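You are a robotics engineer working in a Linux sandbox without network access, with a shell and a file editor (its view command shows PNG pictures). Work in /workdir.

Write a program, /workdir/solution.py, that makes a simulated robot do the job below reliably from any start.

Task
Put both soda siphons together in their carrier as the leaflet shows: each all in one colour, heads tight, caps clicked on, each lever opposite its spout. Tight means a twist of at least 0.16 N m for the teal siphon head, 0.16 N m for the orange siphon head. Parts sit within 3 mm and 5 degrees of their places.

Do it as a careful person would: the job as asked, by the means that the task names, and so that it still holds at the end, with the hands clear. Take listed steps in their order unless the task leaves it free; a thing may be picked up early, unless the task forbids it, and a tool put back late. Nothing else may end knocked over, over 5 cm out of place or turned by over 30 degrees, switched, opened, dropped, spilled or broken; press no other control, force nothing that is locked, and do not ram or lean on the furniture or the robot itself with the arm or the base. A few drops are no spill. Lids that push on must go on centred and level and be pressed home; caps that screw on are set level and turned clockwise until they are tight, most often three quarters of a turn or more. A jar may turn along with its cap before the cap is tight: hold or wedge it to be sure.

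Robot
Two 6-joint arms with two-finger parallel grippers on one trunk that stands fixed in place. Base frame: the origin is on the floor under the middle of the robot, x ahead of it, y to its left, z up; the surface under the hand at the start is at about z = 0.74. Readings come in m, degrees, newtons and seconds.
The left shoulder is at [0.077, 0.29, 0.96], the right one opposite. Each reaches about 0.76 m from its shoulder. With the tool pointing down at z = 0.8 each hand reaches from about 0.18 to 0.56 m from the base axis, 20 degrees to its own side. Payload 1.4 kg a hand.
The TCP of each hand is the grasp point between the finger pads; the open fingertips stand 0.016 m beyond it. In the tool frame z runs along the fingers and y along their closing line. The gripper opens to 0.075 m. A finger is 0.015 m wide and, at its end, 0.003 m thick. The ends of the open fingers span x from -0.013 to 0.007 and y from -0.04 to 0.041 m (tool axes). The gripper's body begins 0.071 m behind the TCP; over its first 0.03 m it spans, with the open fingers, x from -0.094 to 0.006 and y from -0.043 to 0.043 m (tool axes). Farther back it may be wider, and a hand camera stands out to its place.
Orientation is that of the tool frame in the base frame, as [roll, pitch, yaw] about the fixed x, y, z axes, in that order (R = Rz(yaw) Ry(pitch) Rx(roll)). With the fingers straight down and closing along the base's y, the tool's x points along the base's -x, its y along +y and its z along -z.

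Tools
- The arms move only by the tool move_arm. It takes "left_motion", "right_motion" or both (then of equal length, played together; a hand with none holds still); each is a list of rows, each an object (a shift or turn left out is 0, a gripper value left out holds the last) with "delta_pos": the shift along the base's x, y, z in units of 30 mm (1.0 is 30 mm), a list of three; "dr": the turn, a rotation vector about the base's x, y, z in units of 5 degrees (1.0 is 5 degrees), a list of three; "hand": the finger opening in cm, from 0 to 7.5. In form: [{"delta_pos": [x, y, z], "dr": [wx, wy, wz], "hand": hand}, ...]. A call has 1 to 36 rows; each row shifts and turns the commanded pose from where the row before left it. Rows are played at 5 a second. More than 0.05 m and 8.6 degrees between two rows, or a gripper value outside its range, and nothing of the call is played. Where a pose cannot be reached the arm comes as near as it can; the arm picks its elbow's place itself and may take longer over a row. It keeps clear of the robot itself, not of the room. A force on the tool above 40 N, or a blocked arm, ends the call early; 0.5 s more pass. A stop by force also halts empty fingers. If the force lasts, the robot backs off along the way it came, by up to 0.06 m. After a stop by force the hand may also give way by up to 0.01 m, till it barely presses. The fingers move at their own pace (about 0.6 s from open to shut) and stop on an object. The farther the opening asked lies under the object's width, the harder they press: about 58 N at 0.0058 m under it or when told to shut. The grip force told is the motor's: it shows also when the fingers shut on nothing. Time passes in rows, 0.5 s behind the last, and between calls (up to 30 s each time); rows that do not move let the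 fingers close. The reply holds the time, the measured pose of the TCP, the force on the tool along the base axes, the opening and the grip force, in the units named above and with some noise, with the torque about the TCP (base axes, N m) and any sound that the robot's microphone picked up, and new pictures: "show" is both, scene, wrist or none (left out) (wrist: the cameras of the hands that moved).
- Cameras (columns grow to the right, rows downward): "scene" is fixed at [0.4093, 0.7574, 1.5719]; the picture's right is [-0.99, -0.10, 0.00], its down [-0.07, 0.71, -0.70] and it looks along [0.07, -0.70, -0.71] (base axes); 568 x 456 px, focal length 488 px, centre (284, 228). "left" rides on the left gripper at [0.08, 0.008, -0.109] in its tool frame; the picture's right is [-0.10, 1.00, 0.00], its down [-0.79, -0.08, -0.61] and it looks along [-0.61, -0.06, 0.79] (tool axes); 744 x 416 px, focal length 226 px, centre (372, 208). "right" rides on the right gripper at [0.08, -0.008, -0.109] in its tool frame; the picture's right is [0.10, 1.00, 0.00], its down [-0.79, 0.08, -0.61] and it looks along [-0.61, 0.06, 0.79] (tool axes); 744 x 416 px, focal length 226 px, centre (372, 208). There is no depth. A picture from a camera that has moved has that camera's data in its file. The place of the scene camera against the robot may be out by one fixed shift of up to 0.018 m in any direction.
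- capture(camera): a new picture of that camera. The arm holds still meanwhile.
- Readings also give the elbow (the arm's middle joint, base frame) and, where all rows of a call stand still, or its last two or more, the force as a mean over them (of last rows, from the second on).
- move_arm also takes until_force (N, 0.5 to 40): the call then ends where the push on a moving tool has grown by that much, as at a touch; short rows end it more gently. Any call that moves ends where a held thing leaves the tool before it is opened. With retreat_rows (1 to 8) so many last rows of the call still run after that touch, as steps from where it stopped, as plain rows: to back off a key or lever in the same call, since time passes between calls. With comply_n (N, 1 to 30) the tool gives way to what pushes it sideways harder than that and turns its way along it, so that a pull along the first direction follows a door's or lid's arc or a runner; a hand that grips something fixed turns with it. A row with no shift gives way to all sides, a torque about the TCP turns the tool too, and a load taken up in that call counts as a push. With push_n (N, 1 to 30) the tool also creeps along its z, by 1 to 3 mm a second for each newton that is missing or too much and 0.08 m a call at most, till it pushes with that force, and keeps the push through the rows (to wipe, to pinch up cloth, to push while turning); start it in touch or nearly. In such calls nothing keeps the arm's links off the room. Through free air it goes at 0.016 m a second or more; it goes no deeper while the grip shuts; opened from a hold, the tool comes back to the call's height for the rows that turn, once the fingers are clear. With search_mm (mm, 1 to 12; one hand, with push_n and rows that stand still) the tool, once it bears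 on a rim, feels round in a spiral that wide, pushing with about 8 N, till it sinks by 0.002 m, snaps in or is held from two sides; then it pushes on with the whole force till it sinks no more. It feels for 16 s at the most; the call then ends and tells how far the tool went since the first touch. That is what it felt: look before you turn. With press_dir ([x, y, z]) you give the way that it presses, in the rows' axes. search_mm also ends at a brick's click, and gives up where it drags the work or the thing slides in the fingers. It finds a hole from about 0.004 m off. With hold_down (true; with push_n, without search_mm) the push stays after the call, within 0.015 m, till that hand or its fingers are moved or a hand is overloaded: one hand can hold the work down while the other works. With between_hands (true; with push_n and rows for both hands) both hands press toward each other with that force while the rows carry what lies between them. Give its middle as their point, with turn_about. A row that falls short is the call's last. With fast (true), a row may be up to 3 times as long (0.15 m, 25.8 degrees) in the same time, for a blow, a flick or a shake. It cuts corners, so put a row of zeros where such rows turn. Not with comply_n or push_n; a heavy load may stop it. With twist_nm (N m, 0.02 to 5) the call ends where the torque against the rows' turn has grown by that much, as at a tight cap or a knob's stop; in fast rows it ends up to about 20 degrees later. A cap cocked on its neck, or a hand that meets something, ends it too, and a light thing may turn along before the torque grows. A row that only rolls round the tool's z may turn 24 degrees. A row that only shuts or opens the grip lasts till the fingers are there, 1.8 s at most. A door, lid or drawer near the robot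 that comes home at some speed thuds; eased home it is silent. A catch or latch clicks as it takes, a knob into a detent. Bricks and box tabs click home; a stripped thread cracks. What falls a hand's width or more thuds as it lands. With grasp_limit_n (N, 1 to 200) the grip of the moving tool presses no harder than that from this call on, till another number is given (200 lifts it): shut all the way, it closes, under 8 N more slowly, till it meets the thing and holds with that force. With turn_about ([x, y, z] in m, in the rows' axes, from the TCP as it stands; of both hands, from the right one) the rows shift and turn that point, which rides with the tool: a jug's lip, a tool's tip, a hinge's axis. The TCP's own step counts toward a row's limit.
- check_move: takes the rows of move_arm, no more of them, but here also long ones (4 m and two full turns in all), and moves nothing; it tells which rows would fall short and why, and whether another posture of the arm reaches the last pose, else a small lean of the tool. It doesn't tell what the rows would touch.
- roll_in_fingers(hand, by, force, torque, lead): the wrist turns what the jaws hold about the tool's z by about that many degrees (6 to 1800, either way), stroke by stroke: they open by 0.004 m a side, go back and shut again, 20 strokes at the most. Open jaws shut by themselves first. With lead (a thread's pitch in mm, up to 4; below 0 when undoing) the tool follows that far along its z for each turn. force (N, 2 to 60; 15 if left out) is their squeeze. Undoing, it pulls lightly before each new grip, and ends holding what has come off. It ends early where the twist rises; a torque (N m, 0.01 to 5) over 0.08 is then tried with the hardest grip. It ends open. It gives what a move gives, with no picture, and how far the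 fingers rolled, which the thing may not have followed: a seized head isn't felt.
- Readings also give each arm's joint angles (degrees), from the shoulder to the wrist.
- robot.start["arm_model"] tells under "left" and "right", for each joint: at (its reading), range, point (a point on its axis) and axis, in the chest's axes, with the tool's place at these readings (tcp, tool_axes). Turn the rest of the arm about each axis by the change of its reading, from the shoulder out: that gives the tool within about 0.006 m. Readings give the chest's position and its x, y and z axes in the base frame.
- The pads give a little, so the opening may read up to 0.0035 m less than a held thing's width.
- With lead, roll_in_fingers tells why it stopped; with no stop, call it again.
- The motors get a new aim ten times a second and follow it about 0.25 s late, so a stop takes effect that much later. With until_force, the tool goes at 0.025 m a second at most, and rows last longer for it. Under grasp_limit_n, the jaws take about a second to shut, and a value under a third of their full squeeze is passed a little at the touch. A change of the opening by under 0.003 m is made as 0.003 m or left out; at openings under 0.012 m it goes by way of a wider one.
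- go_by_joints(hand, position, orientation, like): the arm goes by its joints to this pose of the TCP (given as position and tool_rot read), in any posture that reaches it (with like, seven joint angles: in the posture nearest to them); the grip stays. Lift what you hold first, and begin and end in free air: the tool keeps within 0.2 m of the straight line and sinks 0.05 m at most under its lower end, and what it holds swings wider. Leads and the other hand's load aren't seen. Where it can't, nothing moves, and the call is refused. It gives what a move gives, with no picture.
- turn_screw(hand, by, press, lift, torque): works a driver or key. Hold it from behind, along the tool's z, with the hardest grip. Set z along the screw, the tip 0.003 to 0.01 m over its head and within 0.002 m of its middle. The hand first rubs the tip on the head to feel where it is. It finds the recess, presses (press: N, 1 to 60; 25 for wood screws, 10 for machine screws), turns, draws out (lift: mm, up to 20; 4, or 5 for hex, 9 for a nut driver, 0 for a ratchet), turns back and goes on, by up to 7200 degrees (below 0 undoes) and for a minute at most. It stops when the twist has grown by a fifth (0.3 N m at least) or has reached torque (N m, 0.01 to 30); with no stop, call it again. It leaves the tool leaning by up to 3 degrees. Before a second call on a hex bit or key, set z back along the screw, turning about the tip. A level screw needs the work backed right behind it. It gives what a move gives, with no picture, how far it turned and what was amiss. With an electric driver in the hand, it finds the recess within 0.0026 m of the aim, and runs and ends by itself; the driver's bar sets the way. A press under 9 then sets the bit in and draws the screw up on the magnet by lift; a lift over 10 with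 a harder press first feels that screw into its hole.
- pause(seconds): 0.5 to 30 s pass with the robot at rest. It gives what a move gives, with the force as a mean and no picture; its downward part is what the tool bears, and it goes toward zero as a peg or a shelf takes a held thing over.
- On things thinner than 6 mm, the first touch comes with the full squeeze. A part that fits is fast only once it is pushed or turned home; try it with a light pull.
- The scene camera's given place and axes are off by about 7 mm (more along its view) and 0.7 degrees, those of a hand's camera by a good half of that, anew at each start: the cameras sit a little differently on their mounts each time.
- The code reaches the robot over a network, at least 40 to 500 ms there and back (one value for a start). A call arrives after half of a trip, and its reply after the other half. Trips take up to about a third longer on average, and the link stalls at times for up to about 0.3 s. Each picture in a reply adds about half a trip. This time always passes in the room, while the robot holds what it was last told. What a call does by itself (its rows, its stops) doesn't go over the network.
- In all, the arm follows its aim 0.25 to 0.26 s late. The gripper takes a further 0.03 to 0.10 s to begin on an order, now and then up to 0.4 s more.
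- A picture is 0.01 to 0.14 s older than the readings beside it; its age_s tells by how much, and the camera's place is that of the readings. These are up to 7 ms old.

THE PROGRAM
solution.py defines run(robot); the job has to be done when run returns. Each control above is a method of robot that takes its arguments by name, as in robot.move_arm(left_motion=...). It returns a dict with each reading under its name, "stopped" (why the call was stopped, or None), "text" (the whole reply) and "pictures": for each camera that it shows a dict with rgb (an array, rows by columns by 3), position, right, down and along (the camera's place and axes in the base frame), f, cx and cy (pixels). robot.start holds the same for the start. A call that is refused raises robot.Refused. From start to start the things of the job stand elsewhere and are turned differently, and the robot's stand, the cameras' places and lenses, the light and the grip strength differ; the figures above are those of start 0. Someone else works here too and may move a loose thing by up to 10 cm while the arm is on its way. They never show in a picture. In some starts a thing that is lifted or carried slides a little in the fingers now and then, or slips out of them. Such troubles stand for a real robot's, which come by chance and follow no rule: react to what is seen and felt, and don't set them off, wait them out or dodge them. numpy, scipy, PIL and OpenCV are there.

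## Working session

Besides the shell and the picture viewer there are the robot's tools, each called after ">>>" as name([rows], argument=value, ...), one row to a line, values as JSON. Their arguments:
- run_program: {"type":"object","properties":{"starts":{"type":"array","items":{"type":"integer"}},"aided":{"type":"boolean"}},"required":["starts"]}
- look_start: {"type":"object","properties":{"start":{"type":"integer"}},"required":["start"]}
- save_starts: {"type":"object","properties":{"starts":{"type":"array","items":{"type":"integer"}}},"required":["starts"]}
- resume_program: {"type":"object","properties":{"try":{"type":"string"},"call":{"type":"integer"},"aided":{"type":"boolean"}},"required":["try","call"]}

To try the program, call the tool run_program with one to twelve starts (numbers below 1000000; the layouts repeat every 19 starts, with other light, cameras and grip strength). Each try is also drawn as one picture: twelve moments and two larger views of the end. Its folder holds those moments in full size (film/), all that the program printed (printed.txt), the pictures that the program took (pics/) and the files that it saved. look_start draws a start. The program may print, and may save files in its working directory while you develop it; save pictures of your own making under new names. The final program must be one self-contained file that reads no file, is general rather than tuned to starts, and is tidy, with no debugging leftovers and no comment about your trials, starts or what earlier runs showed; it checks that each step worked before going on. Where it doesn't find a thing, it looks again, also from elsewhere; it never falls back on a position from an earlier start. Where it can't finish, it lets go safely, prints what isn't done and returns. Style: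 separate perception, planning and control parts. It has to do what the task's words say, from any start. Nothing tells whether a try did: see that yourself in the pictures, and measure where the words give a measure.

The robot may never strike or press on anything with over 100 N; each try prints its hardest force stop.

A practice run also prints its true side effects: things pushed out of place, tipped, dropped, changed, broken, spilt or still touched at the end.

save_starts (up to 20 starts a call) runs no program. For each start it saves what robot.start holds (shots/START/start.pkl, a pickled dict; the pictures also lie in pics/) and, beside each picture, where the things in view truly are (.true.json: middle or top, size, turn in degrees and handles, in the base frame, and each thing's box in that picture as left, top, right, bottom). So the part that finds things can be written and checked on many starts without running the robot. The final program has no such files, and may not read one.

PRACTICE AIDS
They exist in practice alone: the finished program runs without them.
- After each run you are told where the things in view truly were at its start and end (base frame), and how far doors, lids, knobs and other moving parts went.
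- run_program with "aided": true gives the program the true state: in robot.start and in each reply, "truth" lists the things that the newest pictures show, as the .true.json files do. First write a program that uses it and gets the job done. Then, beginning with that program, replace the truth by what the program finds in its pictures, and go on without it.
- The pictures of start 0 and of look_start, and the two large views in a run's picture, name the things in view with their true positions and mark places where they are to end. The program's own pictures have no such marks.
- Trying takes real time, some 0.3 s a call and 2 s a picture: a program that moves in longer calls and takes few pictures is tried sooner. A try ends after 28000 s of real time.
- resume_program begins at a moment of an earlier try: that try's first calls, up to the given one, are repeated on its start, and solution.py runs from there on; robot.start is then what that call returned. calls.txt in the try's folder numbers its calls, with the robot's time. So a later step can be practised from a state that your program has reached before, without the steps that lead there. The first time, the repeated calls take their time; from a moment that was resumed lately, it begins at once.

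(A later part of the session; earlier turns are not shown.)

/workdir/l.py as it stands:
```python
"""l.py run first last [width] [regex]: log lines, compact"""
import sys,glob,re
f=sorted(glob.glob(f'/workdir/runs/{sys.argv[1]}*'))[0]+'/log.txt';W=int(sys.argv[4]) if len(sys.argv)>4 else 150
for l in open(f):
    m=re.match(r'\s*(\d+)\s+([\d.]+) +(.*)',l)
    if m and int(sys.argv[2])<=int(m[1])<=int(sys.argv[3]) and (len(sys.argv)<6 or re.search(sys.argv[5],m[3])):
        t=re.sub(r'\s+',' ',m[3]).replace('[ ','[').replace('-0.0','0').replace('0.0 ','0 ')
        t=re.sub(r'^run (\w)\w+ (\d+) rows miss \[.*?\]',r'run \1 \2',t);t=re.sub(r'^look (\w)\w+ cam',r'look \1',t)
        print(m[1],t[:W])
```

```bash
cd /workdir && cat src/view.py src/parts.py; cat src/debug.py
```

```text
# ======================================================================================
# Perception: pictures
# ======================================================================================

GREYS = ('white', 'steel')
# The hues and the saturations of the coloured materials: lowest, highest, and how softly each range ends.
TINTS = {'teal': ((160, 198, 8), (0.3, 9, 0.15)), 'red': ((-10, 12, 4), (0.33, 9, 0.15)),
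         'orange': ((12, 28, 4), (0.55, 9, 0.12)), 'brown': ((15, 28, 4), (0.28, 0.6, 0.1)),
         'wood': ((27, 62, 4), (0.2, 0.68, 0.1)), 'brass': ((29, 55, 4), (0.35, 9, 0.15))}


def band(x, low, high, soft):
    return np.clip(np.minimum(x - low, high - x) / soft + 0.5, 0, 1)


def sample(image, pixels):
    pixels = pixels.astype(np.float32)
    return cv2.remap(image, pixels[..., 0], pixels[..., 1], cv2.INTER_LINEAR, borderMode=cv2.BORDER_REPLICATE).astype(np.float32)


def grey_balance(picture):
    """The colour cast of a camera."""
    rgb = cv2.GaussianBlur(np.asarray(picture['rgb'], np.float32), (0, 0), 0.7)
    top, low = rgb.max(2), rgb.min(2)
    greys = np.vstack([rgb[(top - low < 0.3 * top) & (top > 100) & (top < 245)], np.ones(3)])
    return np.median(greys / greys.mean(1, keepdims=True), 0).astype(np.float32)


def camera_pose(picture):
    axes = np.column_stack([picture[name] for name in ('right', 'down', 'along')])
    return pose(picture['position'], Rotation.from_matrix(axes).as_matrix())


class View:
    """One picture, with masks from 0 to 255 for how much its pixels look like each material, and its camera's pose T."""

    def __init__(self, name, picture, camera, balance):
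        self.name, self.camera, self.T, self.robot_cover = name, camera, camera.T, None
        self.f, self.centre = picture['f'], np.array([picture['cx'], picture['cy']]) - 0.5
        self.rgb = np.asarray(picture['rgb'], np.uint8)
        self.size = np.array(self.rgb.shape[1::-1])
        smooth = cv2.GaussianBlur(self.rgb.astype(np.float32), (0, 0), 0.7) / balance
        hue, sat, val = cv2.split(cv2.cvtColor(smooth, cv2.COLOR_RGB2HSV))
        hue = (hue + 60) % 360 - 60
        warm_hue = hue - np.clip(val - 140, 0, 130) * 0.07  # warm colours turn yellow where they are bright
        masks, tinged = {}, 0.45 * band(sat * val, 7, 999, 4)  # in glare or deep shade, little but the hue is left
        for colour, (hues, (low, high, soft)) in TINTS.items():
            full = np.maximum(band(sat, low, high, soft) * band(sat * val, 12, 999, 8), tinged * band(sat, max(0.11, low / 3), high, 0.05))
            masks[colour] = band(hue if colour in ('teal', 'red') else warm_hue, *hues) * full
        masks['steel'] = band(sat, -1, 0.25, 0.1) * band(val, 0, 999, 30)
        masks['white'] = masks['steel'] * band(val, np.percentile(val[::4, ::4], 90) / 4, 999, 30)
        masks['black'] = band(val, -99, 100, 30) * band(sat * val, -99, 16, 8)
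        self.masks = {colour: (255 * mask).astype(np.uint8) for colour, mask in masks.items()}
        self.light = np.minimum(val * (sat < 0.3), 255).astype(np.uint8)

    def project(self, points):
        """Pixels and depths of points."""
        P = (points - self.T[:3, 3]) @ self.T[:3, :3]
        return self.centre + self.f * P[..., :2] / np.maximum(P[..., 2:], 1e-3), P[..., 2]

    def shows(self, pixels, depths, margin=3):
        return (depths > 0.02) & (pixels > margin).all(-1) & (pixels < self.size - 1 - margin).all(-1)

    def at_height(self, pixel, z):
        """The point at height z that lies behind a pixel."""
        ray = self.T[:3, :3] @ np.append((pixel - self.centre) / self.f, 1)
        return self.T[:3, 3] + ray * (z - self.T[2, 3]) / min(ray[2], -1e-3)

    def paint(self, image, solids, T, corner=(0, 0), scale=1, value=255):
        """Draws the silhouettes of solids into an image that starts at the pixel `corner`."""
        for piece in (piece for solid in solids for piece in solid.pieces):
            pixels, depths = self.project(carry(T, piece))
            if (depths > 0.02).sum() > 2:
                pixels = ((pixels[depths > 0.02] + 0.5 - corner) * scale - 0.5).clip(-9999, 9999)
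                cv2.fillConvexPoly(image, cv2.convexHull((pixels * 16).astype(np.int32)), value, cv2.LINE_8, 4)


class Outline:
    """Points on those edges of a shape that face a view, with their normals in the picture."""

    def __init__(self, view, shape, T, count=200):
        a, b, n1, n2 = shape.edges
        sight = unit(carry(inverse(T), view.T[:3, 3]) - (a + b) / 2)
        facing1, facing2 = (n1 * sight).sum(1), (n2 * sight).sum(1)
        rim = (facing1 > 0) != (facing2 > 0)
        edges = np.nonzero(rim | (np.minimum(facing1, facing2) > 0.15) & ((n1 * n2).sum(1) < 0.5))[0]
        (first, z1), (last, z2) = view.project(carry(T, a[edges])), view.project(carry(T, b[edges]))
        lengths = norm(last - first, axis=1) * (view.shows(first, z1, -9) & view.shows(last, z2, -9))
        ends = np.cumsum(lengths)
        self.spacing = max(1.5, lengths.sum() / count)
        stations = np.arange(self.spacing / 2, lengths.sum(), self.spacing)
        k = np.searchsorted(ends, stations)
        t, edges = ((stations - ends[k]) / lengths[k] + 1)[:, None], edges[k]
        self.local = a[edges] * (1 - t) + b[edges] * t
        self.lifted = carry(T, self.local + 0.8 * MM * unit(n1[edges] + n2[edges]))
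        self.pixels, depths = view.project(carry(T, self.local))
        self.normals = unit((last - first)[k][:, ::-1] * [1, -1])
        self.normals *= np.where(((view.project(self.lifted)[0] - self.pixels) * self.normals).sum(1) < 0, -1, 1)[:, None]
        self.rim, self.colours = rim[edges], shape.colours[edges]
        self.deep = 0.7 * np.minimum(norm(self.local[:, :2], axis=1), 0.025) * view.f / np.maximum(depths, 0.02)
        self.keep(view.shows(self.pixels, depths))

    def __len__(self):
        return len(self.local)

    def keep(self, chosen):
        for name in ('local', 'lifted', 'pixels', 'normals', 'rim', 'colours', 'deep'):
            setattr(self, name, getattr(self, name)[chosen])

    def slopes(self, view, T):
        """How far the points have moved along their normals, and how they move on with a twist of the shape."""
        points = carry(T, self.local)
        pixels, depths = view.project(points)
        gain = np.column_stack([self.normals * view.f, ((view.centre - pixels) * self.normals).sum(1)])
        gain = gain / np.maximum(depths, 0.02)[:, None] @ view.T[:3, :3].T
        return ((pixels - self.pixels) * self.normals).sum(1), np.hstack([gain, np.cross(points, gain)])

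    def across(self, offsets):
        return self.pixels[:, None] + self.normals[:, None] * offsets[..., None]

    def material(self, view, offsets):
        """How much the picture looks like the shape's own material at offsets along the normals."""
        pixels = self.across(offsets)
        found = np.zeros(pixels.shape[:2], np.float32)
        for colour in set(self.colours):
            found[self.colours == colour] = sample(view.masks[colour], pixels[self.colours == colour]) / 255
        return found

    def within(self, view, offsets):
        """The same just inside these offsets or, as rims mirror other colours, well inside them."""
        near = np.maximum(self.material(view, offsets - 1.5), self.material(view, offsets - 2.5))
        return np.maximum(near, 0.6 * self.material(view, offsets - self.deep[:, None]))

    def contrast(self, view, offsets):
        """How sharply the colour changes across the outline, at evenly spaced offsets."""
        tangents = self.normals[:, None, ::-1] * [1, -1]
        strips = sum(sample(view.rgb, self.across(offsets) + tangents * t) for t in (-1, 0, 1)) / 3
        change = 2 * ndimage.gaussian_filter1d(strips, 1.3, axis=1, order=1, mode='nearest')
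        grey = change.mean(2, keepdims=True)
        return np.sqrt(((change - grey) ** 2).sum(2) + 0.5 * grey[..., 0] ** 2)

    def ridges(self, view, offsets):
        """From 0 to 1, how near a clear edge lies to each of these offsets, which are half a pixel apart."""
        size = self.contrast(view, offsets)
        return 3 * ndimage.gaussian_filter1d(is_peak(size) * size / (size + 8), 1.2, axis=1)

    def seek_colour(self, view, reach):
        """Offsets to where the material ends, within each point's reach in pixels, and how clear they are."""
        offsets = np.arange(-int(reach.max()) - 5, int(reach.max()) + 6.0)
        drop = ndimage.correlate1d(self.material(view, offsets), np.array([1, 1, 1, 0, -1, -1, -1]) / 3, mode='nearest')
        drop *= np.minimum(ndimage.maximum_filter1d(self.contrast(view, offsets), 5) / 12, 1)
        best = (drop * nearness(offsets, reach)).argmax(1)
        clear = drop[np.arange(len(self)), best] * self.rim * ~np.isin(self.colours, GREYS)
        return offsets[best], np.where(clear > 0.4, clear, 0)

    def seek_edge(self, view, reach):
        """Offsets, to a fraction of a pixel, to the sharpest change of colour within reach, and how clear they are."""
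        offsets = np.arange(-int(reach.max()) - 4, int(reach.max()) + 4.1, 0.5)
        size, within, without = self.contrast(view, offsets), self.within(view, offsets), self.material(view, offsets + 2)
        worth = np.sqrt(size) * is_peak(size) * (0.15 + within) * (1 - 0.4 * without) * nearness(offsets, reach)
        i, best = np.arange(len(self)), worth.argmax(1).clip(1, len(offsets) - 2)
        left, middle, right = size[i, best - 1], size[i, best], size[i, best + 1]
        found = offsets[best] + 0.25 * (right - left) / np.maximum(2 * middle - left - right, 1e-6)
        clear = np.clip((middle - 2.5) / 8, 0, 1) * (worth[i, best] > 0) * (within[i, best] > 0.3)
        return np.where(clear > 0, found, 0), clear


def is_peak(rows):
    return (rows >= np.roll(rows, 1, 1)) & (rows > np.roll(rows, -1, 1))


def nearness(offsets, reach):
    t = offsets / reach[:, None]
    return np.exp(-0.85 * t * t) * (abs(t) <= 1)


def drop_hidden(view, outlines, bodies):
    """Takes those points out of the outlines that one of the (shape, pose, margin) bodies hides."""
    points = np.vstack([np.zeros((0, 3))] + [outline.lifted for outline in outlines])
    seen = np.ones(len(points), bool)
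    for shape, T, margin in bodies:
        back = inverse(T)
        seen[seen] = ~shape.hides(carry(back, points[seen]), carry(back, view.T[:3, 3]), margin)
    for outline, own in zip(outlines, np.split(seen, np.cumsum([len(outline) for outline in outlines]))):
        outline.keep(own)
# ======================================================================================
# Models: the parts and the robot
# ======================================================================================

POCKET_Y, POCKET_FLOOR, STAND_HOLE, STAND_FLOOR = 0.062, 0.012, 0.032, 0.008
PROFILES = {
    'bottle': [(0, 0), (35.2, 0), (37.9, 3), (37.9, 78), (37, 87), (34, 95), (28.5, 102), (20.7, 108), (15.8, 114), (15.8, 138),
               (14.7, 139), (14.7, 153.6), (14, 155), (9.2, 155), (9.2, 10), (0, 10)],
    'seal': [(4.5, 0), (7.5, 0), (8.7, 2), (8.7, 7), (13.5, 7), (13.5, 15), (5.8, 15), (4.5, 13.5)],
    'tube': [(0, 0), (4, 0), (4, 130), (9, 130), (9, 142), (0, 142)],
    'head': [(15.4, 0), (20.6, 0), (20.6, 30.9), (17.7, 35.5), (16.6, 37.8), (16.6, 46.3), (12.6, 46.3), (12.6, 55.8), (6.5, 55.8),
             (6.5, 37), (15.4, 37)],
    'pin': [(0, 0), (5.2, 0), (5.8, 1.1), (5.8, 21.4), (7.8, 21.4), (7.8, 30.9), (7.4, 32), (0, 32)],
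    'cap': [(13, 0), (16.8, 0), (16.8, 22.2), (11.9, 27.1), (0, 27.1), (0, 23), (13, 23)],
}
SPOUT = [(17, 0, 31.1), (33, 0, 33.4), (44.6, 0, 27.3), (48, 0, 16.2)]
LEVER = [(-13, 20.1), (-30.7, 21.1), (-45.5, 12.5)]
LEAFLET = (420, 297, 27)
# How a part can rest on the table, the usual way first: its lean from upright, and the turns about its own axis that go with it.
RESTS = {'carrier': [(0, None)], 'stand': [(0, None)], 'bottle': [(0, None), (90, [0])], 'seal': [(0, None), (180, None), (90, [0])],
         'tube': [(87.8, [0])], 'head': [(90, [75, -75]), (107, [69, -69]), (0, None)], 'pin': [(0, None), (180, None), (85, [0])],
         'cap': [(0, None), (180, None), (90, [105, -105, 15, -15])]}
ROUND = ('bottle', 'seal', 'tube', 'pin')
WEIGHTS = {'bottle': 1.0, 'seal': 0, 'tube': 0, 'head': 0.4, 'pin': 0.2, 'cap': 0.1}


def part_shape(kind, colour):
    """A part stands on z = 0; a head's spout points along x, and a cap's lever the other way."""
    if kind == 'carrier':
        pockets = [Lathe(colour, [(0, 12), (39.4, 12), (39.4, 45), (0, 45)], shift(y=y)) for y in (POCKET_Y, -POCKET_Y)]
        return Shape([box(colour, (-55, 55), (-122, 122), (0, 45))], pockets)
    if kind == 'stand':
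        return Shape([box(colour, (-55, 55), (-35, 35), (0, 8)), box(colour, (-55, 55), (-20, 20), (8, 58))])
    if kind == 'leaflet':
        w, h, lean = LEAFLET
        return Shape([box(colour, (0, 4), (-w / 2, w / 2), (0, h), turn('y', lean * DEG))])
    solids = [Lathe(colour, PROFILES[kind])]
    if kind == 'head':
        solids += [rod('steel', a, b, 3.7) for a, b in zip(SPOUT, SPOUT[1:])]
    if kind == 'cap':
        solids += [Hull('steel', [(x, y, z + t) for x, z in ends for y in (-5, 5) for t in (0, 3)]) for ends in zip(LEVER, LEVER[1:])]
    return Shape(solids)


def resting(shape, lean, spin=0.0):
    """The pose of a shape that rests on the table, with the middle of its axis over the origin."""
    T = turn('y', lean * DEG) @ turn('z', spin * DEG) @ shift(z=-shape.middle[2])
    return shift(z=TABLE - carry(T, shape.solids[0].skin)[:, 2].min()) @ T


# Cuts through a finger: z, the far edge's x, and the thickness at the near and the far edge.
FINGER = [(16, -4.4, 2.2, 2.2), (12, -9.7, 3, 3), (-11, -27, 7.05, 4), (-27, -40, 13.7, 7), (-40, -57, 19, 12), (-51, -82, 23.5, 18)]
FINGER_NEAR = 6.2


def finger_shape(sign):
    cuts = [[(x, sign * y, z) for x, thick in ((FINGER_NEAR, near), (far_x, far)) for y in (0, thick)] for z, far_x, near, far in FINGER]
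    return Shape([Hull('black', a + b) for a, b in zip(cuts, cuts[1:])] + [box('black', (-88, 6), (0, sign * 23.5), (-68, -51))])


FINGERS = {sign: finger_shape(sign) for sign in (1, -1)}
PALM = Shape([box('black', (-94, 6), (-46, 46), (-101, -62)), rod('black', (-44, 0, -200), (-44, 0, -101), 32)])
CAMERA_BODY = Shape([box('black', (-12, 12), (-15, 15), (-31, 0), shift(0.08, 0, -0.109) @ turn('y', -37.7 * DEG)),
                     rod('black', (-20, 0, -135), (88, 0, -125), 9)])
WALL = Shape([box('paint', (-400, 1200), (-200, -20), (600, 1600))])
# The arm's links as rods: the joint that carries one, its ends and its radius.
RODS = [(1, (0, 0, 20), (0, 0, 300), 48), (2, (-25, 0, 58), (245, 0, 60), 40), (3, (0, 0, -100), (0, 0, 30), 40),
        (3, (0, 0, -74), (85, 0, -74), 34)]
LINKS = [(joint, Shape([rod('black', a, b, radius)])) for joint, a, b, radius in RODS]
# ---- development only
import pickle, time, traceback, sys, os, json
np.set_printoptions(precision=2, suppress=True, linewidth=200)
DEV = json.load(open('/workdir/dev.json'))
class Log:
    f = open('log.txt', 'w', buffering=1); data = open('log.pkl', 'wb'); calls = 0; clock = 0; depth = 0; worker = None; looks = 0; t0 = time.time()
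def note(*a): print(f'{Log.calls:4d} {Log.clock:6.1f} ' + '  ' * Log.depth + ' '.join(str(x) for x in a), file=Log.f)
def record(*a): pickle.dump((Log.calls, *a), Log.data); Log.data.flush()
def mmdeg(v): return np.array2string(np.asarray(v) / six(MM, DEG), precision=1, floatmode='fixed')
def snapshot(k):
    w = k.world; frames = [w.cameras['scene'], *w.things, *w.hands.values()]
    return dict(x=w.belief.x.copy(), P=w.belief.P.copy(), balances=w.balances, edge=w.table_edge,
                things=[dict(local=t.local, parent=None if t.parent is None else frames.index(t.parent), found=t.found, missed=t.missed, upset=t.upset, firm=t.firm, play=t.play) for t in w.things],
                steps=[(st.tries, {n: v for n, v in st.action.args[0].__dict__.items() if not isinstance(v, (Thing, Joint))}, w.things.index(getattr(st.action.args[0], 'part', w.carrier))) for st in getattr(k, 'all_steps', [])],
                cams={n: c.local for n, c in w.cameras.items()},
                hands={s: dict(reading=h.reading, causes=h.causes, gap=h.gap, last_way=h.last_way) for s, h in w.hands.items()},
                arms={h.side: {n: np.copy(v) if isinstance(v, np.ndarray) else v for n, v in a.__dict__.items() if n not in ('robot', 'world', 'hand')} for h, a in k.arms.items()})
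def restore(k, s):
    w = k.world; frames = [w.cameras['scene'], *w.things, *w.hands.values()]
    w.belief.x, w.belief.P, w.balances = s['x'].copy(), s['P'].copy(), s['balances']
    w.table_edge = s.get('edge', -0.7)
    for t, d in zip(w.things, s['things']):
        t.__dict__.update(d); t.parent = None if d['parent'] is None else frames[d['parent']]
    for n, c in w.cameras.items(): c.local = s['cams'][n]
    for st, (tries, d, i) in zip(k.steps() if s.get('steps') else [], s.get('steps', [])):
        st.tries = tries; st.action.args[0].__dict__.update(d)
        if hasattr(st.action.args[0], 'part'): st.action.args[0].part = w.things[i]
    for n, h in w.hands.items():
        h.__dict__.update(s['hands'][n]); k.arms[h].__dict__.update({a: b for a, b in s['arms'][n].items() if a != 'burden' and not (a in ('leads', 'kicks') and abs(b).max() < 0.2)})
def records(run):
    f = open(f'/workdir/runs/{run}/log.pkl', 'rb')
    while True:
        try: yield pickle.load(f)
        except Exception: return
class Spy:
    def __init__(s, robot): s.robot, s.start, s.Refused, s.truth = robot, robot.start, robot.Refused, None
    def __getattr__(s, name):
        def call(**k):
            if time.time() - Log.t0 > float(DEV.get('cap', 7000)) or time.process_time() > 900: note('TIMECAP'); raise SystemExit
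            out = getattr(s.robot, name)(**k)
            Log.calls += 1; Log.clock = out.get('clock', Log.clock); s.truth = out.get('truth', s.truth)
            extra = [l for l in out['text'].split('\n') if l and not l.startswith(('left_', 'right_', 'chest', 'clock', 'left joints', 'right joints', 'stops so far'))]
            extra = [l for l in extra if not l.startswith('truth')]
            if extra and name != 'capture': note('  TEXT', extra)
            record('call', name, k, {n: v for n, v in out.items() if n != 'pictures'})
            return out
        return call
def traced(cls, name, say=lambda *a, **k: '', after=None):
    f = getattr(cls, name)
    def g(*a, **k):
        s = say(*a, **k)
        if s is not None: note(name, s)
        Log.depth += s is not None
        try: r = f(*a, **k)
        except Setback as e:
            if not hasattr(e, 'told'): e.told = 1; note('SETBACK', e)
            raise
        finally: Log.depth -= s is not None
        if after: after(r, *a, **k)
        return r
    setattr(cls, name, g)
def legsay(k, part, leg): return f'{part.name} {leg.hand.side} lean {math.degrees(math.acos(-leg.grasp[2, 2])):.0f} at {leg.place[:3, 3]} q {np.round(leg.hand.readings_for(leg.tool) / DEG)}'
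_view_of = World.view_of
def view_of(w, name, picture):
    v = _view_of(w, name, picture); v.picture = picture; return v
World.view_of = view_of
_track = World.track
def track(w, view):
    before = snapshot(Log.worker); c0 = view.camera.T; T0 = {t: inverse(c0) @ t.T for t in w.known()}
    r = _track(w, view)
    record('look', view.name, before, w.belief.x.copy(), {**view.picture, 'rgb': cv2.imencode('.png', view.picture['rgb'])[1]})
    c1 = view.camera.T
    jump = lambda t: norm(carry(T0[t], t.shape.middle) - carry(inverse(c1), t.middle)) / MM
    note('look', view.name, 'cam', '%.1fmm %.2fdeg' % (norm(c1[:3, 3] - c0[:3, 3]) / MM, norm(rotation_vector(c1 @ inverse(c0))) / DEG),
         ' '.join(f'{t.colour[0]}{t.kind}:{s.length:.0f}/{10 * min(s.coloured, .94):.0f}{10 * min(s.edged, .94):.0f}' + (f'^{jump(t):.1f}' if jump(t) > 1 else '') for t, s in r.items() if s.length > 25),
         *[f'MISSED:{t.name}' for t in w.known() if t.missed])
    return r
World.track = track
_run, _pulse = Arm.run, Arm.pulse
def run_(a, path, *x, **k):
    q0 = a.hand.reading; leads = a.leads.copy(); _run(a, path, *x, **k)
    record('run', a.hand.side, q0, path, a.hand.reading, leads, a.burden[2])
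    note('run', a.hand.side, len(path), 'rows miss', np.round((a.hand.reading - path[-1]) / DEG, 1), mmdeg(mismatch(forward(path[-1]), forward(a.hand.reading))))
def pulse_(a, turns):
    q0 = a.hand.reading; kicks = a.kicks.copy(); _pulse(a, turns)
    record('pulse', a.hand.side, q0, turns, a.hand.reading, kicks, a.leads.copy(), a.burden[2])
    if DEV.get('pulses'): note('pulse', turns / DEG, '->', (a.hand.reading - q0) / DEG)
Arm.run, Arm.pulse = run_, pulse_
_trim = Arm.trim
def trim_(a, tool, tolerance, point=None, axes=np.eye(3), **k):
    n = Log.calls; held = np.zeros(3) if point is None else carry(inverse(a.hand.T), point)
    e = lambda: mmdeg(a.error(tool, carry(a.hand.T, held), tolerance, axes)[0] * tolerance)
    e0 = e(); r = _trim(a, tool, tolerance, point, axes, **k); note('trim', Log.calls - n, 'calls', e0, '->', e(), r); return r
Arm.trim = trim_
traced(Arm, 'fingers', lambda *a, **k: None, lambda r, a, *x, **k: note('fingers', x, f'{a.hand.gap / MM:.1f}'))
traced(Handler, 'take', legsay); traced(Handler, 'set_down', legsay); traced(Handler, 'recover'); traced(Handler, 'draw_in'); traced(Handler, 'rake', lambda k, p, t: f'{p.name} at {p.middle} {p.T[:3, 0]}', lambda r, k, p, t: note('raked to', p.middle, p.T[:3, 2])); traced(Handler, 'put_aside'); traced(Handler, 'take_anyhow', lambda k, p: p.name)
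traced(Scout, 'shows_in', lambda k, p, s, *a: f'{p.name} in {s.name}', lambda r, *a: note('shows', r))
traced(Scout, 'search', lambda k, t: t.name); traced(Scout, 'look_closer', lambda k, t: f'{t.middle} {t.T[:3, 2]}', lambda r, k, t: note('closer', t.found, t.middle, t.T[:3, 2])); traced(Scout, 'park', lambda k, h: h.side); traced(Scout, 'survey', after=lambda r, k: compare(k))
traced(Scout, 'watch', lambda k, h, *a, **kw: h.side, lambda r, k, h, p, **kw: note('watching', r, 'from', (h.camera.T[:3, 3] - p.mean(0)) / MM))
traced(Finder, 'candidates', lambda *a: None, lambda r, f, t, *a: note('find', t.name, [f'{a:.2f}/{math.degrees(angle_between(T[:3, 2], UP)):.0f}' for T, a, v in r], r[0][0][:3, 3] if r else None))
traced(Finder, 'streaks', lambda *a: None, lambda r, f, t, *a: note('streaks', f'{r[0][1]:.2f}', carry(r[0][0], t.shape.middle)))
traced(Finder, 'trial', lambda *a: None, lambda r, f, t, T, v: note('trial', f'{r:.2f}', T[:3, 2]))
traced(Fitter, 'look_at_joint', lambda *a: None, lambda r, k, h, j, *a: note('OFFSET', mmdeg(j.offset()), '+-', mmdeg(j.part.doubt(j.base, j.part.T[:3, 3]))))
traced(Fitter, 'line_up', lambda k, h, j, *a: f'{h.side} q {np.round(h.reading / DEG)}')
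traced(Fitter, 'enter', lambda *a: '', lambda r, k, h, j, *a: note('entered', mmdeg(j.offset())))
traced(Fitter, 'push_home', lambda *a: '', lambda r, k, h, j, *a: note('home', mmdeg(j.offset())))
traced(Fitter, 'confirm', lambda *a: '', lambda r, k, j, *a: note('confirmed', r, mmdeg(j.offset()), [(t['centre'], t['tilt'], t['yaw'], t['foot_top_z'][0]) for t in k.robot.truth or [] if t['name'].endswith(j.part.kind) and norm(np.array(t['centre'][:2]) - j.part.T[:2, 3]) < 0.045]))
traced(Assembler, 'stroke', lambda *a, **kw: None, lambda r, k, t, s, angle, push, **kw: note('STROKE', f'{angle / DEG:.0f} push {push} Mz {r:.2f} turned {t.turned / DEG:.0f} height {t.height() / MM:.1f} spin {heading(t.head.T[:2, 0]) / DEG:.0f}', yaws(k, t.head.colour)))
traced(Assembler, 'sweep_for', lambda *a: None, lambda s, *a: note('sweep', s.hand.side, s.first / DEG, s.last / DEG))
_check_spin = Scout.check_spin
def check_spin(k, t, n, **kw):
    T = t.T; r = _check_spin(k, t, n, **kw); d = heading((inverse(T) @ t.T)[:2, 0]) / DEG
    note('RESPUN', t.name, round(d, 1), 'now', round((heading(t.T[:2, 0]) / DEG + 270) % 360 - 180, 1), r, yaws(k, t.colour))
    return r
Scout.check_spin = check_spin
def yaws(k, colour): return [(t['name'].split()[-1], t['yaw'], t['foot_top_z'][0]) for t in k.robot.truth or [] if t['name'].startswith(colour)]
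def compare(k): note('FOUND', f'edge {k.world.table_edge:.3f} vs {k.world.carrier.T[1, 3] - 0.64:.3f}', *[f'{t.colour[0]}{t.kind}' + (np.array2string(t.middle[:2], precision=3) if t.found else '??') for t in k.world.things])
_steps = Assembler.steps
def steps_(k):
    if not hasattr(k, 'all_steps'): k.all_steps = _steps(k)
    return k.all_steps
Assembler.steps = steps_
_attempt = Assembler.attempt
def attempt_(k, action, recovering):
    f = getattr(action, 'func', action); a = getattr(action, 'args', ()); what = a and (getattr(a[0], 'part', None) or a[0].head)
    name = f.__name__ + (' ' + what.name if what else '')
    if f.__name__ == 'g': name = 'survey'
    if name in ('survey', 'clear_the_way') and DEV.get('resume'): return True
    record('step', name, snapshot(k)); note('STEP', name)
    if DEV.get('stop') and DEV['stop'].replace('_', ' ') in name: raise SystemExit
    def action(action=action):
        try: action()
        except ValueError: note('VALUEERROR', traceback.format_exc()); raise
    Log.depth = 1; r = _attempt(k, action, recovering); Log.depth = 0; Log.last = name
    Log.setbacks = getattr(Log, 'setbacks', 0) + (not r)
    if Log.setbacks >= int(DEV.get('setbacks', 99)): raise SystemExit
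    return r
Assembler.attempt = attempt_
START = os.getcwd().split('start')[-1]
def wanted(option, kind): return f'{START}:{kind}' in DEV.get(option, '').split(',')
_take = Handler.take
def take_(k, part, leg):
    _take(k, part, leg)
    if part.parent not in k.arms: return
    if wanted('spin', part.kind) and not hasattr(Log, 'spun'):
        Log.spun = True; note('SPINNING'); part.put(part.T @ turn('z', 14 * DEG), part.parent)
    if wanted('drop', part.kind) and not hasattr(Log, 'dropped' + part.kind):
        setattr(Log, 'dropped' + part.kind, 1); arm, hand = k.arms[leg.hand], leg.hand; gap = arm.grip_gap; note('DROPPING', part.name)
        if part.kind == 'tube': arm.glide(shift(-0.02, 0.09 * np.sign(hand.T[1, 3] - k.world.carrier.T[1, 3])) @ hand.T)
        else: arm.glide(shift(z=0.03) @ hand.T)
        arm.fingers(hand.gap + 0.01); arm.fingers(0, 20); arm.grip_gap = gap; arm.check_grip()
Handler.take = take_
_init = Scout.__init__
def init_(k, robot):
    Log.worker = k; _init(k, robot)
Scout.__init__ = init_
def resumed(robot):
    """The assembler as it was at that call of that run."""
    name, call = DEV['resume'].split(':'); call = int(call); start = snap = None
    for r in records(name):
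        if r[1] == 'start': start = r[2]
        if r[0] <= call and r[1] in ('look', 'step', 'mark'): snap = r[3] if r[1] == 'look' else r[-1]; at = r[0]
    now, robot.start = robot.start, start; record('start', start)
    k = Assembler(robot); restore(k, snap); Log.calls, Log.clock = call, now['clock']; robot.truth = now.get('truth')
    note('RESUMED', name, call, 'snapshot of', at, [np.round((h.joints_in(now) - h.reading) / DEG, 1) for h in k.arms])
    return k
def mark(k, label=''): note('MARK', label); record('mark', label, snapshot(k))
def truth(k, *names):
    for t in k.robot.truth or []:
        if any(n in t['name'] for n in names): note('TRUTH', t['name'], t['centre'], 'yaw', t['yaw'], 'tilt', t['tilt'], t['foot_top_z'], {n: v for n, v in t.items() if n not in ('name', 'centre', 'yaw', 'tilt', 'foot_top_z', 'size')})
_main = run
def run(robot):
    t0 = time.time(); robot = Spy(robot); note('BEGIN', time.strftime('%X'), os.getcwd(), 'layout', int(START) % 19 if START.isdigit() else START)
    try:
        if DEV.get('resume'): k = resumed(robot)
        else: record('start', robot.start); k = None
        if DEV.get('script'): exec(open('/workdir/' + DEV['script']).read(), globals()); script(k or Assembler(robot))
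        elif k: k.work()
        else: _main(robot)
    except SystemExit: pass
    except Exception:
        s = traceback.format_exc(); note(s); print(s[-200:])
    note('END', time.strftime('%X'))
    print(f'{getattr(Log, "last", 0)}: {Log.calls} calls, {Log.clock:.0f} s, real {time.time() - t0:.0f} s, cpu {time.process_time():.0f} s, {__import__("resource").getrusage(0).ru_maxrss // 1024} MB')
```

```bash
cd /workdir && python3 l.py 036_start215 0 70 230 | cut -c1-230 | head -150
```

```text
0 BEGIN 08:32:00 /workdir/runs/036_start215 layout 6
0 STEP survey
0 survey 
1 look s 0.0mm 0.00deg 
1 find wood carrier ['0.46/0'] [0.5 -0.13 0.74]
1 find teal bottle ['0.44/0'] [0.5 0.14 0.74]
1 find orange bottle ['0.43/0'] [0.27 0.16 0.74]
1 find brown stand ['0.62/0'] [0.38 -0.34 0.74]
2 look l 7.9mm 5.08deg wcarrier:314/96^32.6 tbottle:94/99^30.5 obottle:287/99^22.6 bstand:302/99^38.6 wtube:199/98^33.8 wtube:211/98^38.0
3 look r 11.3mm 2.52deg wcarrier:299/95^19.2 tbottle:225/99^21.1 obottle:188/99^20.1 bstand:176/99^20.7 wtube:96/96^18.4 wtube:75/99^19.6
4 run l 15 [-0.8 -0.1 -2.5 -0.1 0.2 0.2]
5 look l 6.7mm 1.43deg wcarrier:213/95^7.1 tbottle:142/99^5.6 obottle:159/99^4.4
6 run l 13 [-1.3 0.6 -0.9 0.1 0.5 -0.2]
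7 look l 2.5mm 0.21deg wcarrier:432/96^2.5 tbottle:121/99^2.0 bstand:231/99^3.0 wtube:162/99^2.9 wtube:166/98^3.2
8 run l 6 [-1.2 0.9 -1.6 0.2 0.3 0.1]
9 look l 2.0mm 0.17deg wcarrier:714/97^3.0 tbottle:252/99^2.8 bstand:147/95^3.0
10 run l 12 [-2.5 -0.3 -2.3 0.1 0.7 -0.2]
11 look l 1.3mm 0.52deg tbottle:245/99^3.1
12 run l 13 [-0.5 -0.3 0.2 0 0.2 -0.2]
13 look l 0.0mm 0.00deg 
13 park left
14 run l 11 [-0.2 -0.2 0.3 -0.1 -0.2 0.1]
15 run r 15 [-3.3 -0.4 -4.3 -0.1 1.1 0.1]
16 look r 1.3mm 0.40deg wcarrier:453/96^3.9 tbottle:50/99^4.6 bstand:174/97^2.6 wtube:88/98^1.2
17 run r 13 [-1.0 0.3 -0.5 0.1 0.2 0.2]
18 look r 1.0mm 0.58deg wcarrier:557/96^3.5 tbottle:229/98^3.3 obottle:444/98^3.2 bstand:230/99^2.9 wtube:211/98^2.0 wtube:239/98^2.5
19 run r 6 [-1.5 -0.6 -4.1 -0.2 0.5 -0.1]
20 look r 1.1mm 0.42deg wcarrier:525/99^1.4 tbottle:323/98^2.5
21 run r 12 [-2.6 0.1 -3.1 0.2 0.6 0.1]
22 look r 1.6mm 0.36deg wcarrier:319/99^3.9
23 run r 13 [-1.1 0.5 -0.3 -0.1 0.2 0.3]
24 look r 1.1mm 0.17deg wcarrier:195/96^1.4 bstand:207/99 wtube:112/99 wtube:108/98
24 park right
25 run r 12 [-1.0 0.6 0.1 0.1 0.1 -0.1]
26 look s 0.6mm 0.02deg wcarrier:524/98 tbottle:226/99 obottle:275/99 bstand:211/99 wtube:112/98 wtube:108/99
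26 look s 4.7mm 0.30deg wcarrier:402/98 tbottle:140/99 obottle:260/97 bstand:212/99^1.1 wtube:108/99 wtube:87/99^1.1
26 look l 0.6mm 0.46deg wcarrier:314/96^2.5 tbottle:99/99^3.0 obottle:286/99^2.0 bstand:303/99^2.5 wtube:197/98^2.1 wtube:209/98^2.3
26 look r 3.0mm 0.36deg wcarrier:302/95^4.2 tbottle:214/98^4.2 obottle:191/99^3.4 bstand:180/99^3.8 wtube:94/95^3.6 wtube:72/98^3.7
26 look l 3.7mm 0.98deg wcarrier:213/95^5.8 tbottle:139/99^3.1 obottle:149/99^2.1
26 look l 1.9mm 0.27deg wcarrier:431/96 tbottle:123/99 bstand:233/99^1.9 wtube:162/99^1.8 wtube:165/99^2.2
26 look l 1.3mm 0.13deg wcarrier:714/97^1.7 tbottle:252/99^1.6 bstand:146/95^1.9
26 look l 1.1mm 0.68deg tbottle:238/99^3.5
26 look l 0.0mm 0.00deg 
26 look r 3.0mm 0.64deg wcarrier:449/96^3.1 tbottle:54/99^2.9 obottle:34/94^2.9 bstand:172/96^2.4 wtube:86/98^2.2
26 look r 2.0mm 0.56deg wcarrier:557/96^2.0 tbottle:219/98^1.6 obottle:418/98^2.2 bstand:229/99^1.3 wtube:215/99 wtube:238/99^1.0
26 look r 1.2mm 0.32deg wcarrier:526/99^1.2 tbottle:323/98^1.5
26 look r 1.3mm 0.29deg wcarrier:319/99^2.5
26 look r 1.0mm 0.17deg wcarrier:195/96^1.2 bstand:207/99 wtube:108/99 wtube:110/98
26 look s 2.4mm 0.13deg wcarrier:524/98 tbottle:232/99 obottle:271/99 bstand:214/99 wtube:110/98 wtube:108/99
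26 find teal head ['0.43/90', '0.39/90', '0.38/90', '0.35/90', '0.33/90', '0.31/90', '0.30/90', '0.30/90', '0.28/90'] [0.27 -0.58 0.76]
26 trial 0.00 [0.71 0.71 0. ]
26 trial 0.00 [0.87 0.5 0. ]
26 trial 0.00 [0.5 0.87 0. ]
26 trial 0.00 [-0.87 -0.5 0. ]
26 trial 0.00 [0.5 -0.87 0. ]
26 trial 0.00 [0.26 -0.97 0. ]
26 trial 0.00 [-0.26 -0.97 0. ]
26 trial 0.00 [-0.97 -0.26 0. ]
26 trial 0.00 [-1. 0. 0.]
26 find orange head ['0.21/90', '0.19/90', '0.18/90', '0.17/90', '0.16/90', '0.14/90', '0.14/90'] [0.45 -0.54 0.76]
26 find teal cap ['0.69/0'] [0.52 -0.31 0.74]
26 find orange cap ['0.59/0'] [0.62 -0.38 0.74]
26 find red seal ['0.72/0', '0.72/0'] [0.41 -0.18 0.74]
26 trial 0.61 [0. 0. 1.]
26 trial 0.83 [0. 0. 1.]
26 find red seal ['0.72/0'] [0.41 -0.18 0.74]
26 find brass pin ['0.52/0', '0.34/0'] [0.46 -0.32 0.74]
26 trial 0.58 [0. 0. 1.]
26 trial 0.69 [0. 0. 1.]
26 find brass pin ['0.52/0'] [0.46 -0.32 0.74]
27 run l 19 [-0.6 -0.2 -1.3 0.2 0.3 0]
28 look l 1.1mm 0.27deg wcarrier:334/96^2.0 tbottle:177/99^1.3 obottle:271/99^1.4 rseal:64/99^1.6
28 find orange head [] None
29 run l 14 [0.8 0.1 -2.5 0.5 0.5 -0.1]
30 look l 2.8mm 0.17deg wcarrier:661/99^3.8 tbottle:259/99^3.5 tcap:71/99^4.1 ocap:98/99^4.4
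30 find orange head [] None
31 run l 21 [0 -0.7 -2.0 -0.3 0.2 0.0]
32 look l 0.0mm 0.00deg 
32 find orange head [] None
33 run l 8 [-0.6 -0.4 -0.8 0 0.1 0]
34 look l 0.1mm 0.04deg 
34 find orange head [] None
34 park left
35 run l 12 [0.7 -0.6 0.8 0.1 0 0.1]
36 run r 23 [0.3 -0.5 -0.4 0 0.1 -0.1]
37 look r 0.8mm 0.20deg wcarrier:559/96^1.0 obottle:64/99^1.1 bstand:118/99 wtube:50/97 rseal:45/98 rseal:66/97 MISSED:brass pin
37 find orange head [] None
37 find brass pin ['0.25/0'] [0.74 -0.2 0.74]
38 run r 15 [1.2 -0.1 1.1 0.1 -0.4 0]
39 look r 0.6mm 0.13deg wcarrier:558/98 tbottle:298/98^1.0 ocap:66/99^1.3
39 find orange head [] None
40 run r 15 [0.4 -0.9 -1.2 0 0 -0.1]
41 look r 1.0mm 0.23deg wcarrier:476/98 tcap:98/99 ocap:58/99
41 find orange head ['0.38/90', '0.37/90', '0.32/90', '0.30/90'] [0.46 -0.59 0.76]
41 trial 0.50 [0. 1. 0.]
41 trial 0.68 [0.26 -0.97 0. ]
41 trial 0.67 [-0. -1. 0.]
41 trial 0.50 [0.26 0.97 0. ]
41 FOUND edge -0.774 vs -0.769 pleaflet[0.74 -0.102] wcarrier[0.493 -0.129] tbottle[0.494 0.138] obottle[0.268 0.156] bstand[0.382 -0.337] wtube[0.384 -0.305] wtube[0.38 -0.369] thead[0.277 -0.548] ohead[0.448 -0.569] tcap[0.528 -
41 TRUTH brass valve pin [0.355, -0.167, 0.756] yaw 117.0 tilt 0 [0.74, 0.772] {}
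41 TRUTH brass valve pin [0.465, -0.329, 0.756] yaw 170 tilt 0 [0.74, 0.772] {}
41 STEP clear_the_way
41 take_anyhow brass pin
41 rake brass pin at [0.74 -0.2 0.76] [1. -0. 0.]
41 take white tube right lean 60 at [0.38 -0.31 0.75] q [10. -15. 160. -23. -24. -15.]
44 run r 30 [-1.2 -1.2 -1.3 -0.1 0.3 0]
45 look r 2.5mm 0.08deg wcarrier:302/99^2.7 wtube:214/99^4.1 wtube:213/98^3.7 ohead:119/97^3.1 tcap:48/99^2.8
46 trim 1 calls [4.0 -1.3 3.1 0.1 -0.3 -1.2] -> [-0.2 -0.3 1.2 -0.1 0.2 -0.5] True
47 run r 7 [-0.6 -0.6 -0.9 0 0.3 0.0]
48 look r 3.0mm 0.22deg wcarrier:491/98^3.3 bstand:195/99^3.5 wtube:381/99^3.8 wtube:344/99^3.7 ohead:231/98^3.6 tcap:84/99^3.5 ocap:40/89^3.8
50 trim 2 calls [-1.8 2.0 -2.3 0.2 -0.2 0.8] -> [0.4 0.5 0.4 0.1 -1.2 0.3] True
51 fingers (0, 20) 16.5
52 run r 8 [-0.9 -0.1 -1.8 -0.1 0.1 0]
53 look r 1.4mm 0.26deg wcarrier:309/99^2.1 wtube:385/99 wtube:207/97^1.9 ohead:145/97^2.1 tcap:60/99^2.1 ocap:38/67^2.4
56 run r 30 [-1.0 -1.0 -2.6 0 0.7 -0.1]
57 look r 0.0mm 0.00deg wtube:385/98
58 look s 0.4mm 0.02deg wcarrier:531/98 tbottle:226/99 obottle:275/99 bstand:221/99 wtube:116/98^6.0 wtube:88/99 tcap:60/99 ocap:56/99 rseal:72/99 rseal:64/99 bpin:44/99
59 run r 4 [-1.5 -1.8 -3.2 -0.4 0.5 -0.1]
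66 trim 8 calls [15.2 6.2 -25.3 0 0 0.0] -> [3.5 1.3 6.3 -0.2 -0.4 -0.2] False
67 look r 0.1mm 0.00deg wtube:344/95
68 look s 0.2mm 0.01deg wcarrier:531/98 tbottle:226/99 obottle:275/99 bstand:221/99 wtube:126/99^10.6 wtube:52/99 tcap:60/99 ocap:56/99 rseal:72/99 rseal:64/99 bpin:44/99
68 SETBACK the right hand can't reach there
68 STEP clear_the_way
68 recover 
70 run r 5 [-0.6 0.4 -1.9 0 0.2 0.0]
70 put_aside 
70 set_down white tube right lean 74 at [0.26 -0.21 0.74] q [41. 53. 83. 54. -1. 17.]
```

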